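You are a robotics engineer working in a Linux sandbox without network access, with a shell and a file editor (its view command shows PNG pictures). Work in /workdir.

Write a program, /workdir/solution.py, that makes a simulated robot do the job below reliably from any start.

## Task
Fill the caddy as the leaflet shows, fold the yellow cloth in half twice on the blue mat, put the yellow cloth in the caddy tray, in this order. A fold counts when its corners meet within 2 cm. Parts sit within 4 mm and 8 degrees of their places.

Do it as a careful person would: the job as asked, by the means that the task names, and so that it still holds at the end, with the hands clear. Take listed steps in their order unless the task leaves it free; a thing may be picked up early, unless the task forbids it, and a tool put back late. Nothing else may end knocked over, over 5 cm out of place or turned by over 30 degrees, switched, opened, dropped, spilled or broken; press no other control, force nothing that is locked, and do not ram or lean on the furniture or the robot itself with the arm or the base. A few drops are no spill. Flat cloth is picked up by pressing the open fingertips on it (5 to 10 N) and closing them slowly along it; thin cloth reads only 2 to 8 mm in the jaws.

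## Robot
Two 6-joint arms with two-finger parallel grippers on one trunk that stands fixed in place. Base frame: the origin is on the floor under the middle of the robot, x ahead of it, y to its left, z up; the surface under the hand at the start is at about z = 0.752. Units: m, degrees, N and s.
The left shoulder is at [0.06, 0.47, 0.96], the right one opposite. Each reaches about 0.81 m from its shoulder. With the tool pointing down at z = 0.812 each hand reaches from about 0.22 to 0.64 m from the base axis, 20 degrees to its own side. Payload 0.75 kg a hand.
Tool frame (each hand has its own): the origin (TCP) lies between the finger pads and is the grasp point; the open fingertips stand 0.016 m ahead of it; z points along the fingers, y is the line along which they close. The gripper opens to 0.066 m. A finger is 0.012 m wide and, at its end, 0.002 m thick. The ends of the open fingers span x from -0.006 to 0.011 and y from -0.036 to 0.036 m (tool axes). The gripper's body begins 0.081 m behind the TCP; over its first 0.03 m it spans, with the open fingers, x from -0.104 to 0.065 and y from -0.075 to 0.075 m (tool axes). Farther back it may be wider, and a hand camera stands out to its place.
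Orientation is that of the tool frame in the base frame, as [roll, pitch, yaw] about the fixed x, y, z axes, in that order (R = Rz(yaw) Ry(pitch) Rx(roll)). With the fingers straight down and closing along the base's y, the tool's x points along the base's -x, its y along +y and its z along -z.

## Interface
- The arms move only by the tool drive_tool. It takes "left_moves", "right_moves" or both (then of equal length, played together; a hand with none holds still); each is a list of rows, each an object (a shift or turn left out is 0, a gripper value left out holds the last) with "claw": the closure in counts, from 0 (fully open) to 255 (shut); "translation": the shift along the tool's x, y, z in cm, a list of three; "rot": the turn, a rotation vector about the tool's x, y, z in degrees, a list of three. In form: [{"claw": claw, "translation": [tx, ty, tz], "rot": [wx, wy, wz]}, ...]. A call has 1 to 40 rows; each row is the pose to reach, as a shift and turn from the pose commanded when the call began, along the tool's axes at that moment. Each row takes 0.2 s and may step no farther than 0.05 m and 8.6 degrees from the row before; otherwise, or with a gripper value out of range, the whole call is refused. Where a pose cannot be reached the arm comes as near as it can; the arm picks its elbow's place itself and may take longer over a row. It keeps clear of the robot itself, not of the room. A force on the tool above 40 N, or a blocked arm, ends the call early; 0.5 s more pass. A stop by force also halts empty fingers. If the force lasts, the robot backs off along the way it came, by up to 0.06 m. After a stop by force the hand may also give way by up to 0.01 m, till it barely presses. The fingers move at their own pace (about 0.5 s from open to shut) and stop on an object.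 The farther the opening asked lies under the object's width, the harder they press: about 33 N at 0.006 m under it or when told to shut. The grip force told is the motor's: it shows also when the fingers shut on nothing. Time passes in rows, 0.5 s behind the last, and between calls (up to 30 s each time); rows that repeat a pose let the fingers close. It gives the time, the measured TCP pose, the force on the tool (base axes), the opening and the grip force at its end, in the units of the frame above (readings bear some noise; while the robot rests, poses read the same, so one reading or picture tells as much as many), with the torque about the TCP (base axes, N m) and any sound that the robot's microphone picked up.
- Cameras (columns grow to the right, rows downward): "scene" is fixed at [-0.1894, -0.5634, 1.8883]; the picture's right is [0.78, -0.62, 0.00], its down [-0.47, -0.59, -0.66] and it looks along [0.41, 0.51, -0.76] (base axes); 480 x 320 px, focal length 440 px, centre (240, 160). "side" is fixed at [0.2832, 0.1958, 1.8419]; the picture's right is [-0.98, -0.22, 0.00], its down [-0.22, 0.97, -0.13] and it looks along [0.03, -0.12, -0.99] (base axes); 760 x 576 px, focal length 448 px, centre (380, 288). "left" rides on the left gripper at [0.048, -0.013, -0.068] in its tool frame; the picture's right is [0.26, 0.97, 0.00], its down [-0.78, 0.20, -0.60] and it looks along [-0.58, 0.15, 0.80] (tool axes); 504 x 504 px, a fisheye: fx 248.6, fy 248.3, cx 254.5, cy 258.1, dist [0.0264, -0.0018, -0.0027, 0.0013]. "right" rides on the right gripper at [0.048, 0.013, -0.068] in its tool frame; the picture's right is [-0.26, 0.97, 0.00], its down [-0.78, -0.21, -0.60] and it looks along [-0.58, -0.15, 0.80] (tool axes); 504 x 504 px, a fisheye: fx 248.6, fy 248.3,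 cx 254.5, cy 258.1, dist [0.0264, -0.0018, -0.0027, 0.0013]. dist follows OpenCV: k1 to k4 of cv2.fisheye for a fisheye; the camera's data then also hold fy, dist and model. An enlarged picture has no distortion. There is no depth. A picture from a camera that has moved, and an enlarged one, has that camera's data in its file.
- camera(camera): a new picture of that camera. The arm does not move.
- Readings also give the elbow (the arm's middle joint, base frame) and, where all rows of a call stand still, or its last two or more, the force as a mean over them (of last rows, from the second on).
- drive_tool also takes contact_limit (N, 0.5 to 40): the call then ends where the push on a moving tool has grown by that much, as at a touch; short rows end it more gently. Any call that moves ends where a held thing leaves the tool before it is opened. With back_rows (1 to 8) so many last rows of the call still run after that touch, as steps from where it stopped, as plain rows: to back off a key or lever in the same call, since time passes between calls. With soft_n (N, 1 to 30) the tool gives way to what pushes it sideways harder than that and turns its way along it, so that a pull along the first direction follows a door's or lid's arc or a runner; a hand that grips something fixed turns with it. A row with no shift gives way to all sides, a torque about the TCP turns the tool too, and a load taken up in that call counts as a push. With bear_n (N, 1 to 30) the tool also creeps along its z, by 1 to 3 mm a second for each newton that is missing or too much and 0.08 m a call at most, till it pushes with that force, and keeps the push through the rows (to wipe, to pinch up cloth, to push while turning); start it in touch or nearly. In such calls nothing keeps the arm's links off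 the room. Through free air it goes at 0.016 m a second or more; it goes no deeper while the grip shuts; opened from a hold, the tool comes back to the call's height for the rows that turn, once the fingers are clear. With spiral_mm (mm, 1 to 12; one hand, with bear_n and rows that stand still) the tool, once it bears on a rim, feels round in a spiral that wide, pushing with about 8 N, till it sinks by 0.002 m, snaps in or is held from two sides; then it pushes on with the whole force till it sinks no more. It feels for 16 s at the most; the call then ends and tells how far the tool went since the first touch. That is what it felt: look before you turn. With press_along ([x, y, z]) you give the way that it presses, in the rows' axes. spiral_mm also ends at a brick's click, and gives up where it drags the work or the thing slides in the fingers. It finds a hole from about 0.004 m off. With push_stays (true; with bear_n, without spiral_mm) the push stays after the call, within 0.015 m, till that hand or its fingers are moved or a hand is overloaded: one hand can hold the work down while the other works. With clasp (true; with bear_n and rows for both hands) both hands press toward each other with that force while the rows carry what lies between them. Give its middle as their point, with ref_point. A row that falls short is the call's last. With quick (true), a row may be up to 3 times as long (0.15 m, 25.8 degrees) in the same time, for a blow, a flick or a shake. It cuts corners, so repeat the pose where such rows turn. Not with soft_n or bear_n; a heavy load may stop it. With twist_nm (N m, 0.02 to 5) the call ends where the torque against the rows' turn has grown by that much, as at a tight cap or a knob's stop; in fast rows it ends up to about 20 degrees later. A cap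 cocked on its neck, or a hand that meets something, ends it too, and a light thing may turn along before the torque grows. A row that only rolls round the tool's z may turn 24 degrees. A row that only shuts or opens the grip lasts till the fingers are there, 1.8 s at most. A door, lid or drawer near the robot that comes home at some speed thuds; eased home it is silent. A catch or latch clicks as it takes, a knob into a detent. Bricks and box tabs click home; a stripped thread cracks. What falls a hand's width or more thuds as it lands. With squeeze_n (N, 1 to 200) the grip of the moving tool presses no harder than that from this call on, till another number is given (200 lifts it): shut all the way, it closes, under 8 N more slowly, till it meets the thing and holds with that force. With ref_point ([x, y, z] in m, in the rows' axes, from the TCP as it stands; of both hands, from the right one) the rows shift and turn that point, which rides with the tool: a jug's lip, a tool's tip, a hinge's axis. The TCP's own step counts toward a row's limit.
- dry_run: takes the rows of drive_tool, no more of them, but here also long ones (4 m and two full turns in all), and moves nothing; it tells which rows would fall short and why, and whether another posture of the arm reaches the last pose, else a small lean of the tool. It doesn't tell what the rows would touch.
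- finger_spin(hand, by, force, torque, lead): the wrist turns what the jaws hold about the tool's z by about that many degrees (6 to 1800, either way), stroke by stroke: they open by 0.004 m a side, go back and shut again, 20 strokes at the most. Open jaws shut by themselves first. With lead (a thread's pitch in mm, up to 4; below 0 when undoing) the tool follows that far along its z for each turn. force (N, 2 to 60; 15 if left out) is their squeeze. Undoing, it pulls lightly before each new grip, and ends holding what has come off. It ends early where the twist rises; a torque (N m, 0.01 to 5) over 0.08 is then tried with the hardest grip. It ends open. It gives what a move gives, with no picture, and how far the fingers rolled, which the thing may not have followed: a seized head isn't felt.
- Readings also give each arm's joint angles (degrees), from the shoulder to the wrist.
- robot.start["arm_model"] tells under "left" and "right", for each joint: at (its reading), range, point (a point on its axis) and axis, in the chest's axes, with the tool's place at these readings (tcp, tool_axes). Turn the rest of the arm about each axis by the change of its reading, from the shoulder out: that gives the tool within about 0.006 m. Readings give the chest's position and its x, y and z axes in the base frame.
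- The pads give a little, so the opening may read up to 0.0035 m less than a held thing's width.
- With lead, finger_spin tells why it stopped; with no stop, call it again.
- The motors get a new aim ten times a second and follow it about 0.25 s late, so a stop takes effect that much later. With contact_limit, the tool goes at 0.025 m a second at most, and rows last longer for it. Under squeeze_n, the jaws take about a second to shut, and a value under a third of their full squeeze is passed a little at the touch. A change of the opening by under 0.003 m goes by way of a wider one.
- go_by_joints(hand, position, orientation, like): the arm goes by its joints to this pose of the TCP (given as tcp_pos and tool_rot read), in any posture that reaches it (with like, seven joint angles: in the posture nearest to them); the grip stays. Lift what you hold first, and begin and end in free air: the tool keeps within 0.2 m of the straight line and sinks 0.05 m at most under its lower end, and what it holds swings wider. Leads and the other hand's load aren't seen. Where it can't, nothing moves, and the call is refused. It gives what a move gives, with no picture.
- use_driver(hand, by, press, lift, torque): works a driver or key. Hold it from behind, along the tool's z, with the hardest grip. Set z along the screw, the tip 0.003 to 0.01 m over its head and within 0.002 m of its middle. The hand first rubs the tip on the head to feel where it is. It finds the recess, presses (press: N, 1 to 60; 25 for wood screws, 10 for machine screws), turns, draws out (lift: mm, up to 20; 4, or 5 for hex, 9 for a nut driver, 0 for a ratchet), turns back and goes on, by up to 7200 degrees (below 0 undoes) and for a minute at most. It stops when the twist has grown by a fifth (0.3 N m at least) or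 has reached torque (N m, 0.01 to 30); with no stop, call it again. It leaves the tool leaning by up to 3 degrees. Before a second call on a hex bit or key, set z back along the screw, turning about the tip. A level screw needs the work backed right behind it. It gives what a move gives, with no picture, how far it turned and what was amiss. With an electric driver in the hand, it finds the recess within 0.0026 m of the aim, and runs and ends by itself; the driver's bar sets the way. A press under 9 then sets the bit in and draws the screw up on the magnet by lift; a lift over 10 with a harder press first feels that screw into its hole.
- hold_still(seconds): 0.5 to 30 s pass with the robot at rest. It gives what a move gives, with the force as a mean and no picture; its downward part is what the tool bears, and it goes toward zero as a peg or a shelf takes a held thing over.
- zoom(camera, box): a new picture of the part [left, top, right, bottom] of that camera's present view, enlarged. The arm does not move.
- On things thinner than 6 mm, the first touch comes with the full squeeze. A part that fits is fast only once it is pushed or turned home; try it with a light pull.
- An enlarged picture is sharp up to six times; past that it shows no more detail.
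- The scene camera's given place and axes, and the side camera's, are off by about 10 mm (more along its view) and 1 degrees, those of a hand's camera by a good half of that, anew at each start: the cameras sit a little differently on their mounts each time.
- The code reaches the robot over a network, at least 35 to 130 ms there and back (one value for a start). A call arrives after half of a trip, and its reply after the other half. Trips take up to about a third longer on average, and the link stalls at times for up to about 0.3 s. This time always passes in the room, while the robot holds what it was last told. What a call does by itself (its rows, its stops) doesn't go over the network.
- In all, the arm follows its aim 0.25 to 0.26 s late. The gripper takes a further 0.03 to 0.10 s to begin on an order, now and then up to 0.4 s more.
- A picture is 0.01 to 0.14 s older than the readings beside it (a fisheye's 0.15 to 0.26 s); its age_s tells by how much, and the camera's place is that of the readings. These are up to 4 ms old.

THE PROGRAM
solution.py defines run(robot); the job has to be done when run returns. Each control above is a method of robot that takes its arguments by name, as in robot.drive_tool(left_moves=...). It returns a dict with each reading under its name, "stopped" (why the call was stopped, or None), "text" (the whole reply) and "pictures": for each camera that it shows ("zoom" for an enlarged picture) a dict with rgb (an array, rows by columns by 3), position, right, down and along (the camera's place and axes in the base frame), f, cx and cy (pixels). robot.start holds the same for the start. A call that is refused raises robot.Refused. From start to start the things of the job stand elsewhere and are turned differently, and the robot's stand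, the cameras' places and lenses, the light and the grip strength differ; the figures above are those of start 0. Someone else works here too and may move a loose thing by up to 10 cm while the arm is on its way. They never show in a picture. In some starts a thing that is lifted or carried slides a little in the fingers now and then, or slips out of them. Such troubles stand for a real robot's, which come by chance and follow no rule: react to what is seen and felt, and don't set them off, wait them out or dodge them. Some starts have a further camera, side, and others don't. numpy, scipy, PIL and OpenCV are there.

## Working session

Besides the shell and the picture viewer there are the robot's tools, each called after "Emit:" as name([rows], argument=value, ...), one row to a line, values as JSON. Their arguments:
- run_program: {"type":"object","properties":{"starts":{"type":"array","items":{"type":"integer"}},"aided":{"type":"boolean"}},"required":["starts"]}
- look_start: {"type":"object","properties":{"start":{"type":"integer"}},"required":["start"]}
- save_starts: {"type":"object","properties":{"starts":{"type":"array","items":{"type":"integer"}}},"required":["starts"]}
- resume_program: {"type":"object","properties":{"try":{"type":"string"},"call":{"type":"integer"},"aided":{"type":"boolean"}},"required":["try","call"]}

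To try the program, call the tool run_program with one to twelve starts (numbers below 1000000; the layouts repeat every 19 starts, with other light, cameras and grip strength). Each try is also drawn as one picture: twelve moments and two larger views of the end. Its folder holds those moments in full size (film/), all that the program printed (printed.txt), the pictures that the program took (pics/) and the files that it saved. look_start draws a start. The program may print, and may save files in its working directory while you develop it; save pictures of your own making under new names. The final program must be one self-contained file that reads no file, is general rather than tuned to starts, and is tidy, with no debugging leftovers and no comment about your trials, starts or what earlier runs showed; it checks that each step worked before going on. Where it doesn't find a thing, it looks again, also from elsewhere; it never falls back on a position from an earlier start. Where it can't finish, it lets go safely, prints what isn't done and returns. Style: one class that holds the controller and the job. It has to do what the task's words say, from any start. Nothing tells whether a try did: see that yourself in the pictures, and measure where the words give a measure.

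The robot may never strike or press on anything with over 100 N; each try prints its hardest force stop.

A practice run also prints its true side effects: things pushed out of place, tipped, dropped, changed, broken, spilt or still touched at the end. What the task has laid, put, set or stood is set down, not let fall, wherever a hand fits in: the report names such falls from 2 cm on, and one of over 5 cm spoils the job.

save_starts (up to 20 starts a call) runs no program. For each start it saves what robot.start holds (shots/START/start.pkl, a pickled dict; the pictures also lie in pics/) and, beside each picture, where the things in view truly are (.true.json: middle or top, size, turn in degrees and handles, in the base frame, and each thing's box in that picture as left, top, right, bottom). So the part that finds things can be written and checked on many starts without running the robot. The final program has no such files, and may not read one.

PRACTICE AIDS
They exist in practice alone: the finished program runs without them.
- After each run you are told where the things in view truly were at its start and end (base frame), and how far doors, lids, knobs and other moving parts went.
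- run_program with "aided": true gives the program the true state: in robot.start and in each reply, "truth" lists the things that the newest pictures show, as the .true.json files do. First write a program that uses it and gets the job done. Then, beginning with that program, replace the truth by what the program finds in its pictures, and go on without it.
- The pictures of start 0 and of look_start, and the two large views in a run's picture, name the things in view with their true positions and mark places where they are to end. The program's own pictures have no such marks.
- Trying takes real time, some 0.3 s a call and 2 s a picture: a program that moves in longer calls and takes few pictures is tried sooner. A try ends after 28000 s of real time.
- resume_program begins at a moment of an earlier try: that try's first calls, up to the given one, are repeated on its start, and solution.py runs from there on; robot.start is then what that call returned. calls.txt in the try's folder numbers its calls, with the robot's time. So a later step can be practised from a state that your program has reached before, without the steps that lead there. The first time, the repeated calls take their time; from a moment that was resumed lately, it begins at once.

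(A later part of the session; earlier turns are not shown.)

```bash
cd /workdir; cat src/f_cloth.py src/h_spread.py src/e_setup.py
```

```text
    # Handling cloth

    def tip(self, hand):
        position, axes = self.pose(hand)
        return position + TIP_AHEAD * axes[:, 2]

    def yaw(self, hand):
        return wrap(heading(self.pose(hand)[1][:, 1]) - 90)

    def leaned(self, hand, point, axes):
        """The tool pose with the fingertips at a point, leaning from some axes no more than the reach needs."""
        for tilt in np.radians(range(85)):
            tilted = rot(tilt * at(along(self.outward(hand, point) - 90), 0)) @ axes
            if np.linalg.norm(point - (WRIST_BEHIND + TIP_AHEAD) * tilted[:, 2] - self.shoulder(hand)) < WRIST_REACH + 0.008:
                return point - TIP_AHEAD * tilted[:, 2], tilted
        raise RuntimeError(f"the {hand} hand cannot reach {np.round(point, 3)}")

    def tip_pose(self, hand, point, yaw):
        return self.leaned(hand, point, frame(yaw))

    def within_reach(self, hand, pose):
        """A pose, drawn level towards the shoulder as far as the arm's length demands."""
        wrist = pose[0] - WRIST_BEHIND * pose[1][:, 2] - self.shoulder(hand)
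        excess = np.linalg.norm(wrist[:2]) - np.sqrt(0.592 ** 2 - wrist[2] ** 2)
        return pose[0] - at(unit(wrist[:2]) * max(excess, 0), 0), pose[1]

    def follow_apart(self, paths, **options):
        """Follow way points unless they would bring the hands together."""
        poses = self.spaced(paths, 0.02)
        count = len(next(iter(poses.values())))
        least = min(hands_apart(*map(self.pose, HANDS)) - 0.002, 0.003)
        if any(hands_apart(*both) < least for both in zip(*[poses.get(hand, [self.pose(hand)] * count) for hand in HANDS])):
            raise RuntimeError("the hands would meet")
        return self.follow(paths, **options)

    def travel(self, hand, pose, clear=0.895, **options):
        """Go to a pose by way of a height that is clear of what stands on the table."""
        position, axes = self.pose(hand)
        way = [self.within_reach(hand, (at(p, clear), r)) for p, r in ((position, axes), pose) if p[2] < clear - 0.005]
        if np.linalg.norm((position - pose[0])[:2]) < 0.04:
            way = []
        if not self.follow_apart({hand: way + [pose]}, **options):
            raise RuntimeError(f"the {hand} hand was held up")

    def look_at(self, hand, xy, height, yaw=None):
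        """A picture of a spot on the table from an open hand, its camera at some height."""
        yaw = self.outward(hand, xy) if yaw is None else yaw
        for tilt in range(0, 60, 2):
            axes = frame(yaw, tilt, self.outward(hand, xy))
            sight = axes @ SIGHT
            position = at(xy, MAT_TOP) - sight * height / -sight[2] - axes @ self.arm[hand].eye
            if np.linalg.norm(position - WRIST_BEHIND * axes[:, 2] - self.shoulder(hand)) < WRIST_REACH:
                break
        self.travel(hand, (position, axes), rest=2, gap=FULL_GAP)
        return self.look(hand)

    def holds(self, hand):
        return GRIP_GAP + 0.0006 < self.gap(hand) < 0.012

    def scoop_poses(self, hand, pin, inward, yaw, gaps, rolls):
        """Tool poses at several openings with one fingertip over a point and the other rolled down to the ground before it."""
        points, yaw = self.obstacles(None), yaw + wrap(heading(inward) + 90 - yaw, 180)
        toward = yaw + 180 * (abs(wrap(yaw - self.outward(hand, pin))) > 90)
        for tilt in range(25):
            poses = []
            for gap, roll in zip(gaps, rolls):
                axes = rot(roll * at(along(heading(inward) - 90), 0)) @ frame(yaw, tilt, toward)
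                poses.append((pin + gap / 2 * at(-inward * np.cos(roll), np.sin(roll)) - TIP_AHEAD * axes[:, 2], axes))
            if all(np.linalg.norm(pose[0] - WRIST_BEHIND * pose[1][:, 2] - self.shoulder(hand)) < WRIST_REACH + 0.007
                   and hand_distance(points, pose, gap) > 0.001 for pose, gap in zip(poses, gaps)):
                return poses
        return None

    def fingertips(self, hand, inward):
        """The places of the outer and the inner fingertip."""
        half = self.pose(hand)[1][:, 1] * (self.gap(hand) / 2 + 0.001)
        return self.tip(hand) + np.outer([-1, 1], half * np.sign(half[:2] @ inward))

    def scoop(self, hand, rim, inward, yaw, inside=0.024, stack=None):
        """Pin the cloth, or a stack of its layers of some height, with one fingertip and slide the other against its rim.

        Tells if it is held.
        """
        gaps = np.maximum((inside + 0.01) * np.r_[np.linspace(1, 0, 9), 0, 0], GRIP_GAP)
        rolls = np.arctan2(stack or LAYER, np.maximum(gaps, 0.026 if stack else 0.038))
        for slant in (0, 15, -15, 30, -30, 40, -40):
            way = along(heading(inward) + slant)
            pin = at(rim + (inward + way) / 2 * inside, ground(rim, self.caddy))
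            poses = self.scoop_poses(hand, pin, way, yaw, gaps, rolls)
            if poses:
                break
        else:
            return False
        above = raised(poses[0], 0.025)
        self.travel(hand, above, gap=gaps[0], rest=1)
        self.settle({hand: above}, 0.002)
        # On several layers the hand leads inward, so that the soft arm does not let the pin drag the top one.
        force, lead, stages = (6, self.lead, 6) if stack else (7, 0, 1)
        self.drive({hand: self.joint_path(hand, [raised(poses[0], lift) for lift in (0.018, 0.011, 0.007, 0.004, 0.001, 0.001)])},
                   pushes=[0, 0, 0, 0, force / 2, force])
        self.slips = []
        for rows in np.array_split(np.arange(len(gaps)), stages):
            self.drive({hand: self.joint_path(hand, [(poses[k][0] + at(lead * way, 0.001), poses[k][1]) for k in rows])},
                       gaps[rows], force + 0.3 * (rows % 2))
            self.slip = (pin - self.fingertips(hand, way)[1])[:2] @ way
            lead = np.clip(lead + 0.7 * self.slip, 0, 0.02)
            self.slips.append(self.slip)
        self.follow({hand: [raised(self.pose(hand), 0.015)]}, pace=0.008, gap=GRIP_GAP, rest=1)
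        return self.holds(hand)

    def carry(self, ways, **options):
        """Take the fingertips that hold the cloth through way points, each a position and a yaw."""
        self.carry_poses({hand: [self.tip_pose(hand, np.asarray(point, float), yaw) for point, yaw in way]
                          for hand, way in ways.items()}, **options)

    def carry_poses(self, paths, **options):
        if not self.follow_apart(paths, **options) or not all(self.holds(hand) for hand in paths):
            raise RuntimeError("the cloth slipped or caught")

    def release(self, sweeps, gap=0.028, rise=0.002):
        """Open some hands, sweep each level by some way, which wipes the cloth's tab flat, and lift them."""
        self.jaws(sweeps, gap, 2)
        self.follow({hand: [self.leaned(hand, self.tip(hand) + at(share * sweep * np.ones(2), height), self.pose(hand)[1])
                            for share, height in ((0.3, rise), (1, rise), (1, 0.06))] for hand, sweep in sweeps.items()}, pace=0.015)

    def stroke(self, hand, corner, inward, shift, layers):
        """Press a corner of the folded cloth flat with the fingertips and slide its top layer over the others."""
        yaw, top = self.outward(hand, corner), ground(corner, self.caddy) + 0.001 * layers
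        yaw += wrap(heading(inward) + 90 - yaw, 180)
        # Pushed inward from its very corner, the layer would buckle.
        spot = corner + inward * (0.012 if shift @ inward < 0.003 else 0.04)
        way = [self.tip_pose(hand, at(spot + inside * inward, top + height), yaw) for inside, height in (
            (0.018, 0.032), (0.018, 0.02), (0.013, 0.013), (0.007, 0.008), (0.002, 0.004), (0, 0), (0, 0), (0, 0))]
        self.travel(hand, way[0], gap=0.01, rest=1)
        self.drive({hand: self.joint_path(hand, way[1:])}, pushes=[0, 0, 0, 0, 2, 4, 4])
        goal = aim = self.tip(hand)[:2] + shift
        for _ in range(3):
            if (goal - self.tip(hand)[:2]) @ unit(shift) < 0.002:
                break
            way = [self.tip_pose(hand, at(xy, top), yaw) for xy in np.linspace(self.tip(hand)[:2], aim, 5)[1:]]
            self.drive({hand: self.joint_path(hand, way)}, pushes=[4] * 4)
            aim = aim + goal - self.tip(hand)[:2]
        self.follow({hand: [raised(self.pose(hand), 0.04)]}, pace=0.015)

    def put_cloth_down(self):
        """Let go of the cloth, laying it on the mat if it is in the air, and take the hands back."""
        for hand in sorted(HANDS, key=self.holds):
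            point = self.tip(hand)
            if self.holds(hand) and not self.holds(HANDS[hand == "left"]) and (point[2] > 0.8 or point[1] < -MAT_HALF):
                high, self.cloth_at = max(point[2], 0.95), np.array([-0.06, 0.03 * SIDE[hand]])
                with suppress(RuntimeError):
                    self.follow({hand: [self.tip_pose(hand, spot, self.yaw(hand)) for spot in (
                        at(point, high), at(self.cloth_at - [0.04, 0], high), at(self.cloth_at, 0.785))]})
            with suppress(RuntimeError):
                if self.gap(hand) < 0.012:
                    self.release({hand: 0})
            self.park(hand)

    # Spreading the cloth

    def find_cloth(self, height=0.38):
        """A picture of the whole cloth from above, and its outline."""
        for spot in (self.cloth_at, (-0.02, 0.12), (0.02, 0.3), (-0.03, -0.25), (-0.1, 0.05)):
            self.cloth_at = np.array(spot)
            for _ in range(3):
                hand = HANDS[int(self.cloth_at[1] < -0.04)]
                self.make_room(hand)
                picture = self.look_at(hand, self.cloth_at, height, 0)
                rim = cloth_outline(picture)
                if not len(rim):
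                    break
                self.cloth_at, before = (rim.min(0) + rim.max(0)) / 2, self.cloth_at
                if np.linalg.norm(self.cloth_at - before) < 0.07:
                    return picture, rim
        raise RuntimeError("the yellow cloth was not found")

    def take_tip(self, hand, xy, away, yaw=None, beside=0.0):
        """Look closely at a tip of the cloth that points some way and scoop it up, or the edge beside it; gives the tip, or None."""
        yaw = self.outward(hand, xy) if yaw is None else yaw
        for inside in (0.024, 0.028, 0.032):
            picture = self.look_at(hand, xy, 0.17, yaw)
            if np.linalg.norm(cloth_outline(picture) - xy, axis=1).min(initial=1) > 0.04:
                xy = tip_near(picture, xy, away, 0.15).xy
                picture = self.look_at(hand, xy, 0.17, yaw)
            tip = tip_near(picture, xy, away, 0.045)
            xy = tip.xy
            if beside:
                tip = tip_near(picture, xy - beside * away, along(heading(away) - 80), 0.8 * beside)
            if self.scoop(hand, tip.xy, tip.inward, yaw, inside):
                tip.tab = inside - 0.012
                return tip
        return None

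    def draw_out(self, xy, away, goal):
        """Draw a tip of the cloth low over the table to a goal with the left hand, which pulls the edges behind it straight."""
        self.make_room("left")
        if not self.take_tip("left", xy, away, -60):
            raise RuntimeError("a tip of the cloth could not be taken")
        start, end = self.tip("left"), at(goal, MAT_TOP + 0.01)
        inward = 55 if goal[1] < 0.05 else -30
        self.carry({"left": [(start + share * (end - start) + height * UP, inward - 90) for share, height in (
            (0.15, 0.045), (0.8, 0.045), (1, 0))]}, pace=0.025, rest=1)
        self.release({"left": -0.015 * along(inward)})
        self.cloth_at = goal + 0.2 * along(inward)

    def near_right(self):
        """A place on the mat where both hands can take a corner."""
        return self.shoulder("right")[:2] + [0.275, 0.49]

    def take_any_tip(self, picture, rim, attempt):
        """Take the cloth into the left hand by a tip that is sharp and near, another one at each attempt."""
        tips = []
        for away in along(np.arange(0, 360, 30)).T:
            tip = tip_near(picture, rim[np.argmax(rim @ away)], away, 0.01)
            reach = self.reach("left", tip.xy)
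            if reach < 0.63 and tip.xy[0] > -0.2 and all(np.linalg.norm(tip.xy - other[1]) > 0.03 for other in tips):
                tips.append((tip.angle / 180 + 15 * max(reach - 0.55, 0), tip.xy, -tip.inward))
        tips.sort(key=lambda tip: tip[0])
        return any(self.take_tip("left", *tips[(attempt + k) % len(tips)][1:]) for k in range(min(len(tips), 2)))

    def fetch(self, picture, rim, attempt):
        """Pinch the cloth where it lies with the nearer hand and lay it on the near side of the mat."""
        spots = rim.mean(0) + disc(0.12, 0.015)
        spots = spots[on_cloth(picture, spots[:, None] + disc(0.025, 0.0125)).all(1)]
        hand = HANDS[int(rim[:, 1].mean() < 0)]
        self.make_room(hand)
        for xy in sorted(spots, key=lambda spot: self.reach(hand, spot))[attempt % 3::3][:6]:
            yaw = self.outward(hand, xy)
            if self.scoop(hand, xy - 0.015 * along(yaw + 90), along(yaw + 90), yaw, 0.035):
                self.carry({hand: [(at(xy, 1.12), yaw), ((-0.08, -0.08, 1.12), yaw), ((-0.08, 0, 0.9), yaw),
                                   ((-0.08, 0.08, 0.79), yaw)]})
                self.cloth_at, self.poor_rounds = np.array([-0.08, 0.02]), 2
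                return self.release({hand: 0})

    def span(self):
        return np.linalg.norm(self.tip("left") - self.tip("right"))

    @staticmethod
    def pair(y, span, *stations):
        """Way points for both hands side by side; a station is their x, their z and how far they are turned inward."""
        return {hand: [((x, y + SIDE[hand] * span / 2, z), -SIDE[hand] * turn) for x, z, turn in stations] for hand in HANDS}

    def hanging_length(self):
        """How far the cloth hangs down from the left hand, as the right one sees it."""
        self.move("right", np.array([-0.17, -0.36, 0.92]), frame(70, 20), rest=2, gap=FULL_GAP)
        picture, top = self.snap("right"), self.tip("left")
        parts = blobs(cloth_mask(picture["image"]), 200)
        if not parts:
            raise RuntimeError("the cloth does not hang from the left hand")
        way = rays(picture, outline(parts[0])[0])
        reach = way[:, :2] @ (top - picture["eye"])[:2] / (way[:, :2] ** 2).sum(1)
        return np.clip(top[2] - (picture["eye"][2] + reach * way[:, 2]).min(), 0.15, 0.4)

    def stretch(self, y, most):
        """Lift the cloth with both hands and part them to a span, or until it is taut; gives their span."""
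        lifted = {hand: [(self.tip(hand) + 0.08 * UP, -SIDE[hand] * 90 if self.span() > 0.25 else self.yaw(hand))] for hand in HANDS}
        for span in np.maximum(most - np.array([0.045, 0.02, 0]), LEAST_SPAN):
            ways = self.pair(y, span, (-0.12, 1.07, 90))
            self.carry({hand: lifted.pop(hand, []) + way for hand, way in ways.items()}, rest=1)
            if span - self.span() > 0.012:
                return max(self.span() - 0.005, LEAST_SPAN)
        return span

    def trail(self, y, span, drop, end):
        """Draw the cloth that hangs from both hands onto the mat, away from the robot."""
        x, z = -0.2, MAT_TOP + drop
        self.cloth_at = np.array([-0.05, y])
        self.carry(self.pair(y, span, (x, 1.07, 90), (x, z + 0.008, 90)), rest=2)
        self.carry(self.pair(y, span, (x + 0.07, z - 0.03, 90), (x + 0.16, z - 0.1, 90), (end, 0.84, 90)), pace=0.025, rest=1)

    def lay_down(self, y, span):
        """Lower the held edge behind the part that lies on the mat, and let go of it."""
        self.carry(self.pair(y, span, (0.02, 0.775, 90)))
        self.release(dict.fromkeys(HANDS, 0))

    def spread(self, picture, rim, attempt):
        """Take the cloth hand over hand by its lowest corners; gives the places of two neighbouring ones, or None."""
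        self.make_room("left")
        if not self.take_any_tip(picture, rim, attempt):
            return self.fetch(picture, rim, attempt)
        start, way = self.shoulder("right")[:2] + [0.29, 0.37], along(72)
        self.carry({"left": [(self.tip("left") + 0.25 * UP, -30), (at(start, 1.2), -30)]}, rest=1)
        drop = self.hanging_length()
        self.cloth_at = start + 0.2 * way
        self.carry({"left": [(at(start + ahead * way, MAT_TOP + height), -30) for ahead, height in (
            (0, drop + 0.012), (0.09, drop - 0.03), (0.19, drop - 0.1), (drop + 0.04, 0.03))]}, pace=0.025)
        if drop < 0.28:
            return self.release({"left": 0})
        # Held by two opposite corners, the cloth would hang with the other two on top of each other.
        by_corner = drop > 0.37
        xy = tip_near(self.look_at("right", start + 0.07 * way, 0.27), start, -way, 0.25).xy
        if not self.take_tip("right", xy, -way, beside=0.055 * by_corner):
            raise RuntimeError("the cloth's lowest corner could not be taken")
        span = drop - 0.025 - 0.035 * by_corner
        y = max(FOLD_Y, span / 2 - 0.115)
        span = self.stretch(y, span)
        self.trail(y, span, 0.24, 0.06)
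        self.lay_down(y, span)
        rim = self.find_cloth()[1]
        goal = self.near_right() if by_corner else np.array([-0.15, 0.13])
        self.draw_out(rim[np.argmin(rim[:, 0])], along(180), goal)
        rim = self.find_cloth()[1]
        return [rim[np.argmax(rim @ along(way))] for way in ((105, -135) if by_corner else (150, -100))]
    # Getting ready

    def locate_mat(self, picture):
        """Put the origin at the middle of the mat, roughly, as a picture shows it."""
        mask = mat_mask(picture["image"])
        if mask.sum() < 600:
            return False
        xy = on_plane(picture, outline(mask)[0], MAT_TOP)
        middle, size, angle = cv2.minAreaRect(xy.astype(np.float32))
        if min(size) < 1.4 * MAT_HALF or max(size) > 2.7 * MAT_HALF:
            return False
        turn = rot(-UP * np.radians(wrap(angle, 90)))
        self.to_mat = (turn @ self.to_mat[0], turn @ (self.to_mat[1] - at(middle, 0)))
        return True

    def park_pose(self, hand):
        return at(self.shoulder(hand)[:2] + [0.3, -0.08 * SIDE[hand]], 1.03), frame(-15 * SIDE[hand])

    def park(self, *hands):
        """Take hands up and back to their own sides."""
        lifted = {hand: self.within_reach(hand, raised(self.pose(hand), max(0.93 - self.pose(hand)[0][2], 0))) for hand in hands}
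        with suppress(RuntimeError):
            if self.follow({hand: [lifted[hand], self.park_pose(hand)] for hand in hands}):
                return
        for hand in hands:
            with suppress(RuntimeError):
                self.move(hand, *lifted[hand])
            start, goal = self.arm[hand].q, self.posture(hand, *self.park_pose(hand))
            self.play({hand: list(np.linspace(start, goal, int(np.abs(goal - start).sum() / 0.07) + 2))})

    def get_ready(self):
        """Find the mat and calibrate both hands over it."""
        self.park(*HANDS)
        fixed = [name for name in ("side", "scene") if name in self.robot.start["pictures"]]
        if not any(self.locate_mat(self.snap(name)) for name in fixed):
            for hand in HANDS:
                self.move(hand, at(self.shoulder(hand)[:2] + [0.33, -0.33 * SIDE[hand]], 1.06), frame(), rest=2)
                found = self.locate_mat(self.snap(hand))
                self.park(hand)
                if found:
                    break
            else:
                raise RuntimeError("the blue mat was not found")
        for hand in ("right", "left"):
            side = SIDE[hand]
            for x, y, z, yaw in ((-0.09, -0.04, 0.93, 0), (-0.06, 0, 0.91, -20), (-0.1, 0.03, 0.92, -40)):
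                spot = np.array([x, y if hand == "right" else y + 0.06, z])
                self.move(hand, spot, frame(side * yaw, self.lean(hand, spot), self.outward(hand, spot)), rest=2)
                if self.learn_eye(hand):
                    break
            else:
                raise RuntimeError(f"the {hand} fingertips were not found in the hand's camera")
            image = self.look(hand)["image"]
            self.arm[hand].gain = MAT_COLOUR / np.median(image[mat_mask(image)], 0)
            if hand == "right":
                self.park(hand)
```

```bash
cd /workdir; sed -n 150,306p src/c_shapes.py; cat dev/mock.py
```

```text
    slope = np.linalg.norm(np.sqrt(far) - np.sqrt(near), axis=-1)
    peak = (slope / (slope.max(1, keepdims=True) + 1e-6)) ** 8
    return peak @ steps / (peak.sum(1) + 1e-6), np.minimum(slope.max(1), 1), pixel


def refine(picture, shape, pose, shifts, turns, pivot, floor=0.0):
    """Fit a shape to a picture's edges. Shifts and turns about the pivot are its freedoms, as long as their spreads."""
    shifts, turns = np.reshape(shifts, (-1, 3)), np.reshape(turns, (-1, 3))
    origin, axes = pose
    x = np.zeros(len(shifts) + len(turns))
    for reach in (0.003, 0.002, 0.0015, 0.001, 0.001):
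        points, outward, colours, _ = contour(picture, shape, pose, floor)
        if len(points) < 10:
            break
        off, strength, pixel = edge_offsets(picture, points, outward, reach)
        right = label_at(picture, points + (off - max(0.001, 2 * pixel))[:, None] * outward) == colours
        weight = (np.where(right | (colours == VAGUE), 1, 0.3) * strength
                  / (1 + (3 * off / max(reach, 2 * pixel)) ** 2) / (0.0006 + 0.5 * pixel) ** 2)
        jacobian = np.c_[outward @ shifts.T, np.cross(points - pivot, outward) @ turns.T]
        x += np.linalg.solve(jacobian.T * weight @ jacobian + np.eye(len(x)), jacobian.T * weight @ off - x)
        turn = rot(x[len(shifts):] @ turns)
        pose = pivot + turn @ (origin - pivot) + x[:len(shifts)] @ shifts, turn @ axes
    return pose


def sharpness(picture, shape, pose):
    """How well edges in the picture run along a shape's outlines, from 0 to 1."""
    points, outward, _, _ = contour(picture, shape, pose)
    if len(points) < 10:
        return 0.0
    off, strength, _ = edge_offsets(picture, points, outward, 0.0012)
    return np.sum(np.minimum(2 * strength, 1) * np.exp(-(off / 0.0004) ** 2)) / max(len(points), 60)


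def fit_held(picture, item, grasp):
    """An item's pose in the fingers, which is taken to be the known one unless another fits clearly better."""
    pivot, tool = picture["tool"]
    foot, axes = compose(picture["tool"], grasp)
    across = np.outer(np.arange(-0.009, 0.0091, 0.0015), tool[:, 0])
    guesses = [((foot, axes), 0.015, 0.06)]
    for tilt in range(-24, 25, 6):
        turn = rot(tool[:, 1] * np.radians(tilt))
        for slide in np.arange(-0.008 if tilt == 0 else 0, 0.04, 0.004 if tilt == 0 else 0.012):
            shifts = (across[:, None] + np.outer(np.arange(-1, 2) * (0.0013 if tilt == 0 else 0.004), UP)).reshape(-1, 3)
            guess = pivot + turn @ (foot - pivot) - slide * UP, turn @ axes
            score, guess = match(picture, item, guess, shifts, width=0.002)
            if score > 0.25:
                guesses.append((guess, 0.05, -0.06 * (tilt != 0)))
    fits = []
    for guess, play, bonus in guesses:
        pose = refine(picture, item, guess, tool.T * [[0.002], [0.0005], [0.003]],
                      tool.T * [[0.005], [play], [0.01 * item.square]], pivot)
        fits.append((sharpness(picture, item, pose) + 0.3 * match(picture, item, pose, width=0.0015)[0] + bonus, pose))
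    score, pose = max(fits, key=lambda one: one[0])
    return score, compose(inverse(picture["tool"]), pose)


def ground(xy, caddy=None):
    """The height of what a thing rests on at a place."""
    if caddy is not None:
        local = (xy[:2] - caddy[0][:2]) @ caddy[1][:2, :2]
        if (np.abs(local) < CADDY_HALF).all():
            return BAR_TOP if local[0] > BAR_FRONT else SOCKET_FLOOR
    return MAT_TOP if np.abs(xy[:2]).max() < MAT_HALF else TABLE_TOP


def standing(xy, yaw, z):
    return at(xy, z), rot(UP * np.radians(yaw))


def lying(item, xy, yaw, z, height):
    """An item on its side, its x axis upward and its top towards a heading, with some height of it over a place."""
    axes = rot(UP * np.radians(yaw + 180)) @ rot([0, -np.pi / 2, 0])
    return at(xy, z + item.width / 2) - height * axes[:, 2], axes


def is_upright(pose):
    return pose[1][2, 2] > 0.9


def level_shifts(radius, step):
    return np.pad(disc(radius, step), ((0, 0), (0, 1)))


def fit_resting(picture, item, guesses, radius=0.012):
    """The best of some poses of an item on the table, fitted to a picture, with its score."""
    shifts, least = level_shifts(radius, radius / 6), 0.45 if is_upright(guesses[0]) else 0.7
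    score, pose = max((match(picture, item, guess, shifts, least=least) for guess in guesses), key=lambda found: found[0])
    if score > 0.25:
        pose = refine(picture, item, pose, 0.005 * np.eye(3)[:2], UP * 0.2 * (item.square or not is_upright(pose)),
                      pose[0] + pose[1][:, 2] * item.height / 2)
        score = match(picture, item, pose, least=least)[0]
    return score, pose


def find_item(picture, item, caddy):
    """Search a picture for an item, standing or lying; gives its score and pose."""
    upright, fallen = [], []
    for colour, height in item.keys.items():
        for blob in blobs(opened(picture["labels"] == colour, 2), 12)[:8]:
            pixel = np.mean(np.nonzero(blob), 1)[::-1]
            xy = on_plane(picture, pixel, TABLE_TOP + height)
            area = blob.sum() * (np.linalg.norm(at(xy, TABLE_TOP + height) - picture["eye"]) / picture["f"]) ** 2
            if not 4e-5 < area < 0.006 or np.abs(xy).max() > 0.62:
                continue
            for z in (TABLE_TOP, BAR_TOP):
                xy = on_plane(picture, pixel, z + height)
                if z == TABLE_TOP or ground(xy, caddy) == z:
                    upright.append([standing(xy, yaw, max(z, min(ground(xy, caddy), SOCKET_FLOOR)))
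                                    for yaw in range(0, 90, 15 if item.square else 90)])
            xy = on_plane(picture, pixel, TABLE_TOP + item.radius)
            fallen.append([lying(item, xy, yaw, min(ground(xy, caddy), SOCKET_FLOOR), height) for yaw in range(0, 360, 12)])
    found = [fit_resting(picture, item, guesses, 0.018) for guesses in upright]
    if not any(score > 0.8 for score, _ in found):
        found += [fit_resting(picture, item, guesses) for guesses in fallen]
    return max(found, key=lambda one: one[0], default=(0.0, None))


def fit_caddy(picture, guesses, radius, least=0.45):
    shifts = level_shifts(radius, radius / 6)
    pose = max((match(picture, CADDY, guess, shifts, width=0.003) for guess in guesses), key=lambda found: found[0])[1]
    pose = refine(picture, CADDY, pose, 0.005 * np.eye(3)[:2], UP * 0.03, pose[0] + 0.1 * pose[1][:, 0])
    return match(picture, CADDY, pose, least=least)[0], pose


def caddy_moved(picture, caddy):
    """Whether a close picture shows the caddy clearly better at another place than where it was."""
    there, elsewhere = (max(match(picture, CADDY, turned(caddy, yaw), shifts, width=0.003, least=0.08)[0] for yaw in yaws)
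                        for shifts, yaws in ((level_shifts(0.006, 0.002), [0]), (level_shifts(0.1, 0.005), range(-12, 13, 4))))
    return elsewhere > there + 0.22


def find_caddy(picture):
    """Search a picture for the caddy; gives its score and pose."""
    guesses = []
    white = cv2.morphologyEx((picture["labels"] == WHITE).astype(np.uint8), cv2.MORPH_CLOSE, np.ones((5, 5)))
    for blob in blobs(opened(white, 5), 2000):
        middle, size, angle = cv2.minAreaRect(on_plane(picture, outline(blob)[0], TABLE_TOP + 0.02).astype(np.float32))
        if 0.15 < min(size) and max(size) < 0.34:
            guesses += [standing(middle, angle + turn + nudge, TABLE_TOP) for turn in range(0, 360, 90) for nudge in (-3, 0, 3)]
    return fit_caddy(picture, guesses, 0.021) if guesses else (0.0, None)


def turned(pose, degrees):
    return pose[0], rot(UP * np.radians(degrees)) @ pose[1]


def compose(first, second):
    return first[0] + first[1] @ second[0], first[1] @ second[1]


def inverse(pose):
    return -pose[0] @ pose[1], pose[1].T


def raised(pose, height):
    return pose[0] + height * UP, pose[1]
from lib import *
import copy,traceback
L0=pickle.load(open('runs/031_start2/ck_fold1.pkl','rb'))
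VIEW=dict(rgb=np.zeros((504,504,3),np.uint8),f=248.6,fy=248.3,cx=254.5,cy=258.1,dist=[0.0264,-0.0018,-0.0027,0.0013],model='fisheye')
PIX=np.stack(np.meshgrid(np.arange(504),np.arange(504)),-1)
def rect(x0,x1,y0,y1,a=0):
    P=np.array([[x0,y1],[x0,y0],[x1,y0],[x1,y1]]);c=P.mean(0);return c+(P-c)@rot(UP*np.radians(a))[:2,:2].T
class Mock(CaddyJob):
    def __init__(s,shift):
        s.__dict__.update(copy.deepcopy({k:v for k,v in L0.items() if k!='pics'}));s.placed=list(ITEMS);s.to_mat=(s.to_mat[0],s.to_mat[1]-at(shift,0))
        s.now={'stopped':None,'left_finger_gap':0.066,'right_finger_gap':0.066};s.t=0;s.worst={};s.tag=''
        for h in HANDS: s.arm[h].view=VIEW;s.arm[h].q=s.posture(h,*s.park_pose(h))
    def low(s,k,v):
        if v<s.worst.get(k,(9e9,))[0]: s.worst[k]=(round(float(v),3),[f.name for f in traceback.extract_stack()[2:-3]][-4:])
    def drive(s,paths,gaps=None,pushes=None,**o):
        n=len(next(iter(paths.values())));s.t+=0.2*n+0.6;pts=s.obstacles(None)
        for h,P in paths.items():
            for a,b in zip([s.arm[h].q]+P,P):
                A,B=s.true_pose(h,a),s.true_pose(h,b)
                s.low('step',0.05-np.linalg.norm(A[0]-B[0]));s.low('turn',8.6-np.degrees(np.linalg.norm(turn_of(A[1]@B[1].T))));s.low('J6',np.degrees(b[4]));s.low('J7',175-abs(np.degrees(b[5])))
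                s.low('room',hand_distance(pts,B[:2],s.gap(h)))
            s.arm[h].q=P[-1]
            if gaps is not None: s.now[h+'_finger_gap']=max(gaps[n-1],0.002)
        s.low('hands',np.linalg.norm((s.pose('left')[0]-0.1*s.pose('left')[1][:,2])-(s.pose('right')[0]-0.1*s.pose('right')[1][:,2])))
        return True
    def jaws(s,hands,gap,rows=1,**o):
        for h in hands: s.now[h+'_finger_gap']=gap
    def learn_pose(s,p): pass
    def hanging_length(s):
        s.move("right",np.array([-0.17,-0.36,0.92]),frame(70,20),rest=2,gap=FULL_GAP);s.poly=np.array([[-0.07,-0.1],[0,0.2],[-0.14,0.1]]);return s.drop
    def trail(s,y,span,drop,end):
        super().trail(y,span,drop,end);s.poly=np.array([[-0.11,y],[0.05,y-0.17],[0.05,y+0.17]]) if drop<0.25 else rect(end-0.242,end+0.05,y-0.145,y+0.145,s.skew)
    def snap(s,camera,box=None):
        p=dict(VIEW,camera=camera,gap=s.gap(camera));s.place_eye(p,*s.pose(camera));xy=on_plane(p,PIX,0.754)
        M=np.zeros((1400,1400),np.float32);cv2.fillPoly(M,[np.rint(s.poly*1000+700).astype(int)],1)
        m=sample(M,xy*1000+700)[...,None];p['image']=(m*[170,140,30]+(1-m)*MAT_COLOUR).astype(np.float32);return p
if __name__=='__main__':
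  for shift,drop,skew in(((0,0),0.36,4),((0,0.05),0.4,-4),((-0.05,-0.05),0.22,5),((-0.05,0.05),0.3,0)):
    j=Mock(np.array(shift));j.drop=drop;j.skew=skew
    try:
        j.poly=np.array([[0,0.376],[0.008,0.272],[0.193,0.209],[0.197,0.414]]);j.spread(*j.find_cloth((0.05,0.3)),0)
        p,rim=j.find_cloth((-0.05,0.03));C=j.near_corners(p,rim);r=j.fold_once(C);j.poly=rect(-0.142,0.003,-0.165,0.125,skew)
        C=j.folded((-0.07,-0.02),(0.29,0.145));j.fold_again(C);j.poly=rect(-0.142,0.003,-0.165,-0.02,skew)
        C=j.folded((-0.07,-0.09),(0.145,0.145));j.pat('right',C[1]+[0.022,0.022],45);j.pat('right',C[1:3].mean(0)+[0,0.02],90);j.stow(C);j.poly=rect(-0.14,0.005,-0.38,-0.24)
        j.fetch(*j.find_cloth((-0.065,-0.31),0.3),0);j.now['left_finger_gap']=0.002;j.put_cloth_down();print('ok',r,round(j.t))
    except Exception: print(traceback.format_exc()[-900:])
    print(shift,j.worst)
```

```bash
cd /workdir; mkdir -p old/v10; cp src/*.py old/v10/; grep -n "def frame" -A8 src/b_geo.py; grep -n "def layer_corners" -A32 src/b_geo.py src/c_shapes.py | cut -d- -f3- ; grep -n "def creased" -A22 src/b_geo.py | cut -d- -f2-; grep -n "def make_room" -A12 src/g_items.py;  grep -n "last_fit\|caddy_score\|seat_miss" src/*.py; grep -n "def hands_apart" -B22 -A10 src/b_geo.py src/c_shapes.py | cut -d- -f3-
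```

```text
30:def frame(yaw=0.0, tilt=0.0, toward=None):
31-    """Tool axes: fingers down, the camera looking along yaw, then leaned towards a heading."""
32-    lean = np.radians(tilt) * at(along((yaw if toward is None else toward) - 90), 0)
33-    return rot(lean) @ rot(UP * np.radians(yaw)) @ np.diag([-1.0, 1.0, -1.0])
34-
35-
36-def claw(gap):
37-    return int(round(255 * np.clip(1 - gap / FULL_GAP, 0, 1)))
38-
src/b_geo.py:203:def layer_corners(picture, corner, outs, z):
    """Where the folded cloth's outline and its top layer have their corners, and how askew the top layer's edges run."""
    sides = [layer_edges(picture, corner, outs[k], -outs[1 - k], z) for k in range(2)]

    def edge(layer, k, distance):
        way, edges = sides[k]
        return np.median(edges[layer, np.abs(way - np.clip(distance - offsets[layer, 1 - k], 0, 0.06)) < 0.011])

    offsets = np.full((2, 2), -0.015)
    for _, layer, k in np.ndindex(3, 2, 2):
        offsets[layer, k] = edge(layer, k, 0.013)
    return *(corner + offsets @ outs), max(abs(edge(1, k, 0.04) - offsets[1, k]) for k in range(2))


def creased(picture, corners, z):
    """Whether a turned-back corner or a pleat casts a shadow on the middle of the folded cloth."""
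    steps = np.linspace(0.19, 0.81, 180)[:, None]
    near, far = (corners[a] + steps * (corners[b] - corners[a]) for a, b in ((0, 1), (3, 2)))
    xy = near + steps[:, None] * (far - near)
    image = sample(picture["image"], project(picture, np.dstack([xy, np.full(xy.shape[:2], z)])))
    return (ndimage.gaussian_gradient_magnitude(np.log(image[..., :2].sum(2) + 5), 1.5) > 0.06).sum() > 150

217:def creased(picture, corners, z):
    """Whether a turned-back corner or a pleat casts a shadow on the middle of the folded cloth."""
    steps = np.linspace(0.19, 0.81, 180)[:, None]
    near, far = (corners[a] + steps * (corners[b] - corners[a]) for a, b in ((0, 1), (3, 2)))
    xy = near + steps[:, None] * (far - near)
    image = sample(picture["image"], project(picture, np.dstack([xy, np.full(xy.shape[:2], z)])))
    return (ndimage.gaussian_gradient_magnitude(np.log(image[..., :2].sum(2) + 5), 1.5) > 0.06).sum() > 150

12:    def make_room(self, hand):
13-        """Take the other hand back to its own side."""
14-        other = HANDS[hand == "left"]
15-        if np.linalg.norm(self.pose(other)[0] - self.park_pose(other)[0]) > 0.03:
16-            self.park(other)
17-
18-    def socket(self, item):
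19-        origin, axes = self.caddy
20-        return at(origin[:2] + axes[:2, :2] @ item.socket, SOCKET_FLOOR), axes
21-
22-    def locate_caddy(self):
23-        self.make_room("right")
24-        for x, y, yaw in ((-0.03, -0.27, 40), (-0.05, -0.33, 0), (-0.03, -0.22, 70), (-0.08, -0.4, 20), (-0.06, -0.15, 40)):
src/g_items.py:204:            self.last_fit = picture, fit_held(picture, item, self.grasp)
src/g_items.py:205:            self.grasp = self.last_fit[1][1]
src/g_items.py:276:                self.caddy_score = score
src/g_items.py:294:                self.seat_miss = self.pose(hand)[0] - hold[0]
BAR_TOP, BAR_FRONT, SOCKET_FLOOR = 0.784, 0.072, 0.754
TRAY_MIDDLE, CADDY_HALF = np.array([-0.028, 0]), np.array([0.128, 0.1])
CADDY = SimpleNamespace(heights=[0], radii=[0], faded=0, edges=np.concatenate(
    [solid(4, [(2, 1, WHITE), (34, 1, WHITE), (34, 0, WHITE)], (100, 0), (28, 100)),
     solid(4, [(2, 100, WHITE), (17, 100, WHITE), (17, 95, WHITE)], (-28, 0))]
    + [solid(4 if item.square else 32, [(34, half + 1, WHITE), (34, half, WHITE), (33, half, WHITE)], 1000 * item.socket)
       for item in ITEMS for half in [1000 * item.radii[1] + 1.5]]))


def finger_distance(points, gap):
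    """Rough distance from the fingers of points given in the tool's axes."""
    x, y, back = points[..., 0], np.abs(points[..., 1]) - gap / 2, TIP_AHEAD - points[..., 2]
    return np.max([-back, -0.004 - 0.17 * back - x, x - TIP_CORNER - 0.35 * back, -y, y - 0.003 - 0.32 * back], 0)


def hand_distance(points, pose, gap):
    """Least distance of some points from the fingers and the gripper's body."""
    local = (points - pose[0]) @ pose[1]
    body = np.max([local[:, 2] + 0.081, -0.104 - local[:, 0], local[:, 0] - 0.09, np.abs(local[:, 1]) - 0.075], 0)
    return np.minimum(finger_distance(local, gap), body).min(initial=1)


src/c_shapes.py:89:def hands_apart(first, second):
    """The room between two hands at given poses, each taken as a cluster of balls."""
    balls = np.array([[0, 0, -40], [0, -45, -110], [0, 45, -110], [-75, 0, -120], [-35, 0, -120], [40, 0, -90],
                      [0, 0, -150], [0, 0, -200]]) / 1000
    one, other = (position + balls @ axes.T for position, axes in (first, second))
    return np.linalg.norm(one[:, None] - other, axis=-1).min() - 0.066


def clear_of_fingers(picture, points):
    """Which points the fingers do not hide from their hand's camera."""
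    position, axes = picture["tool"]
```

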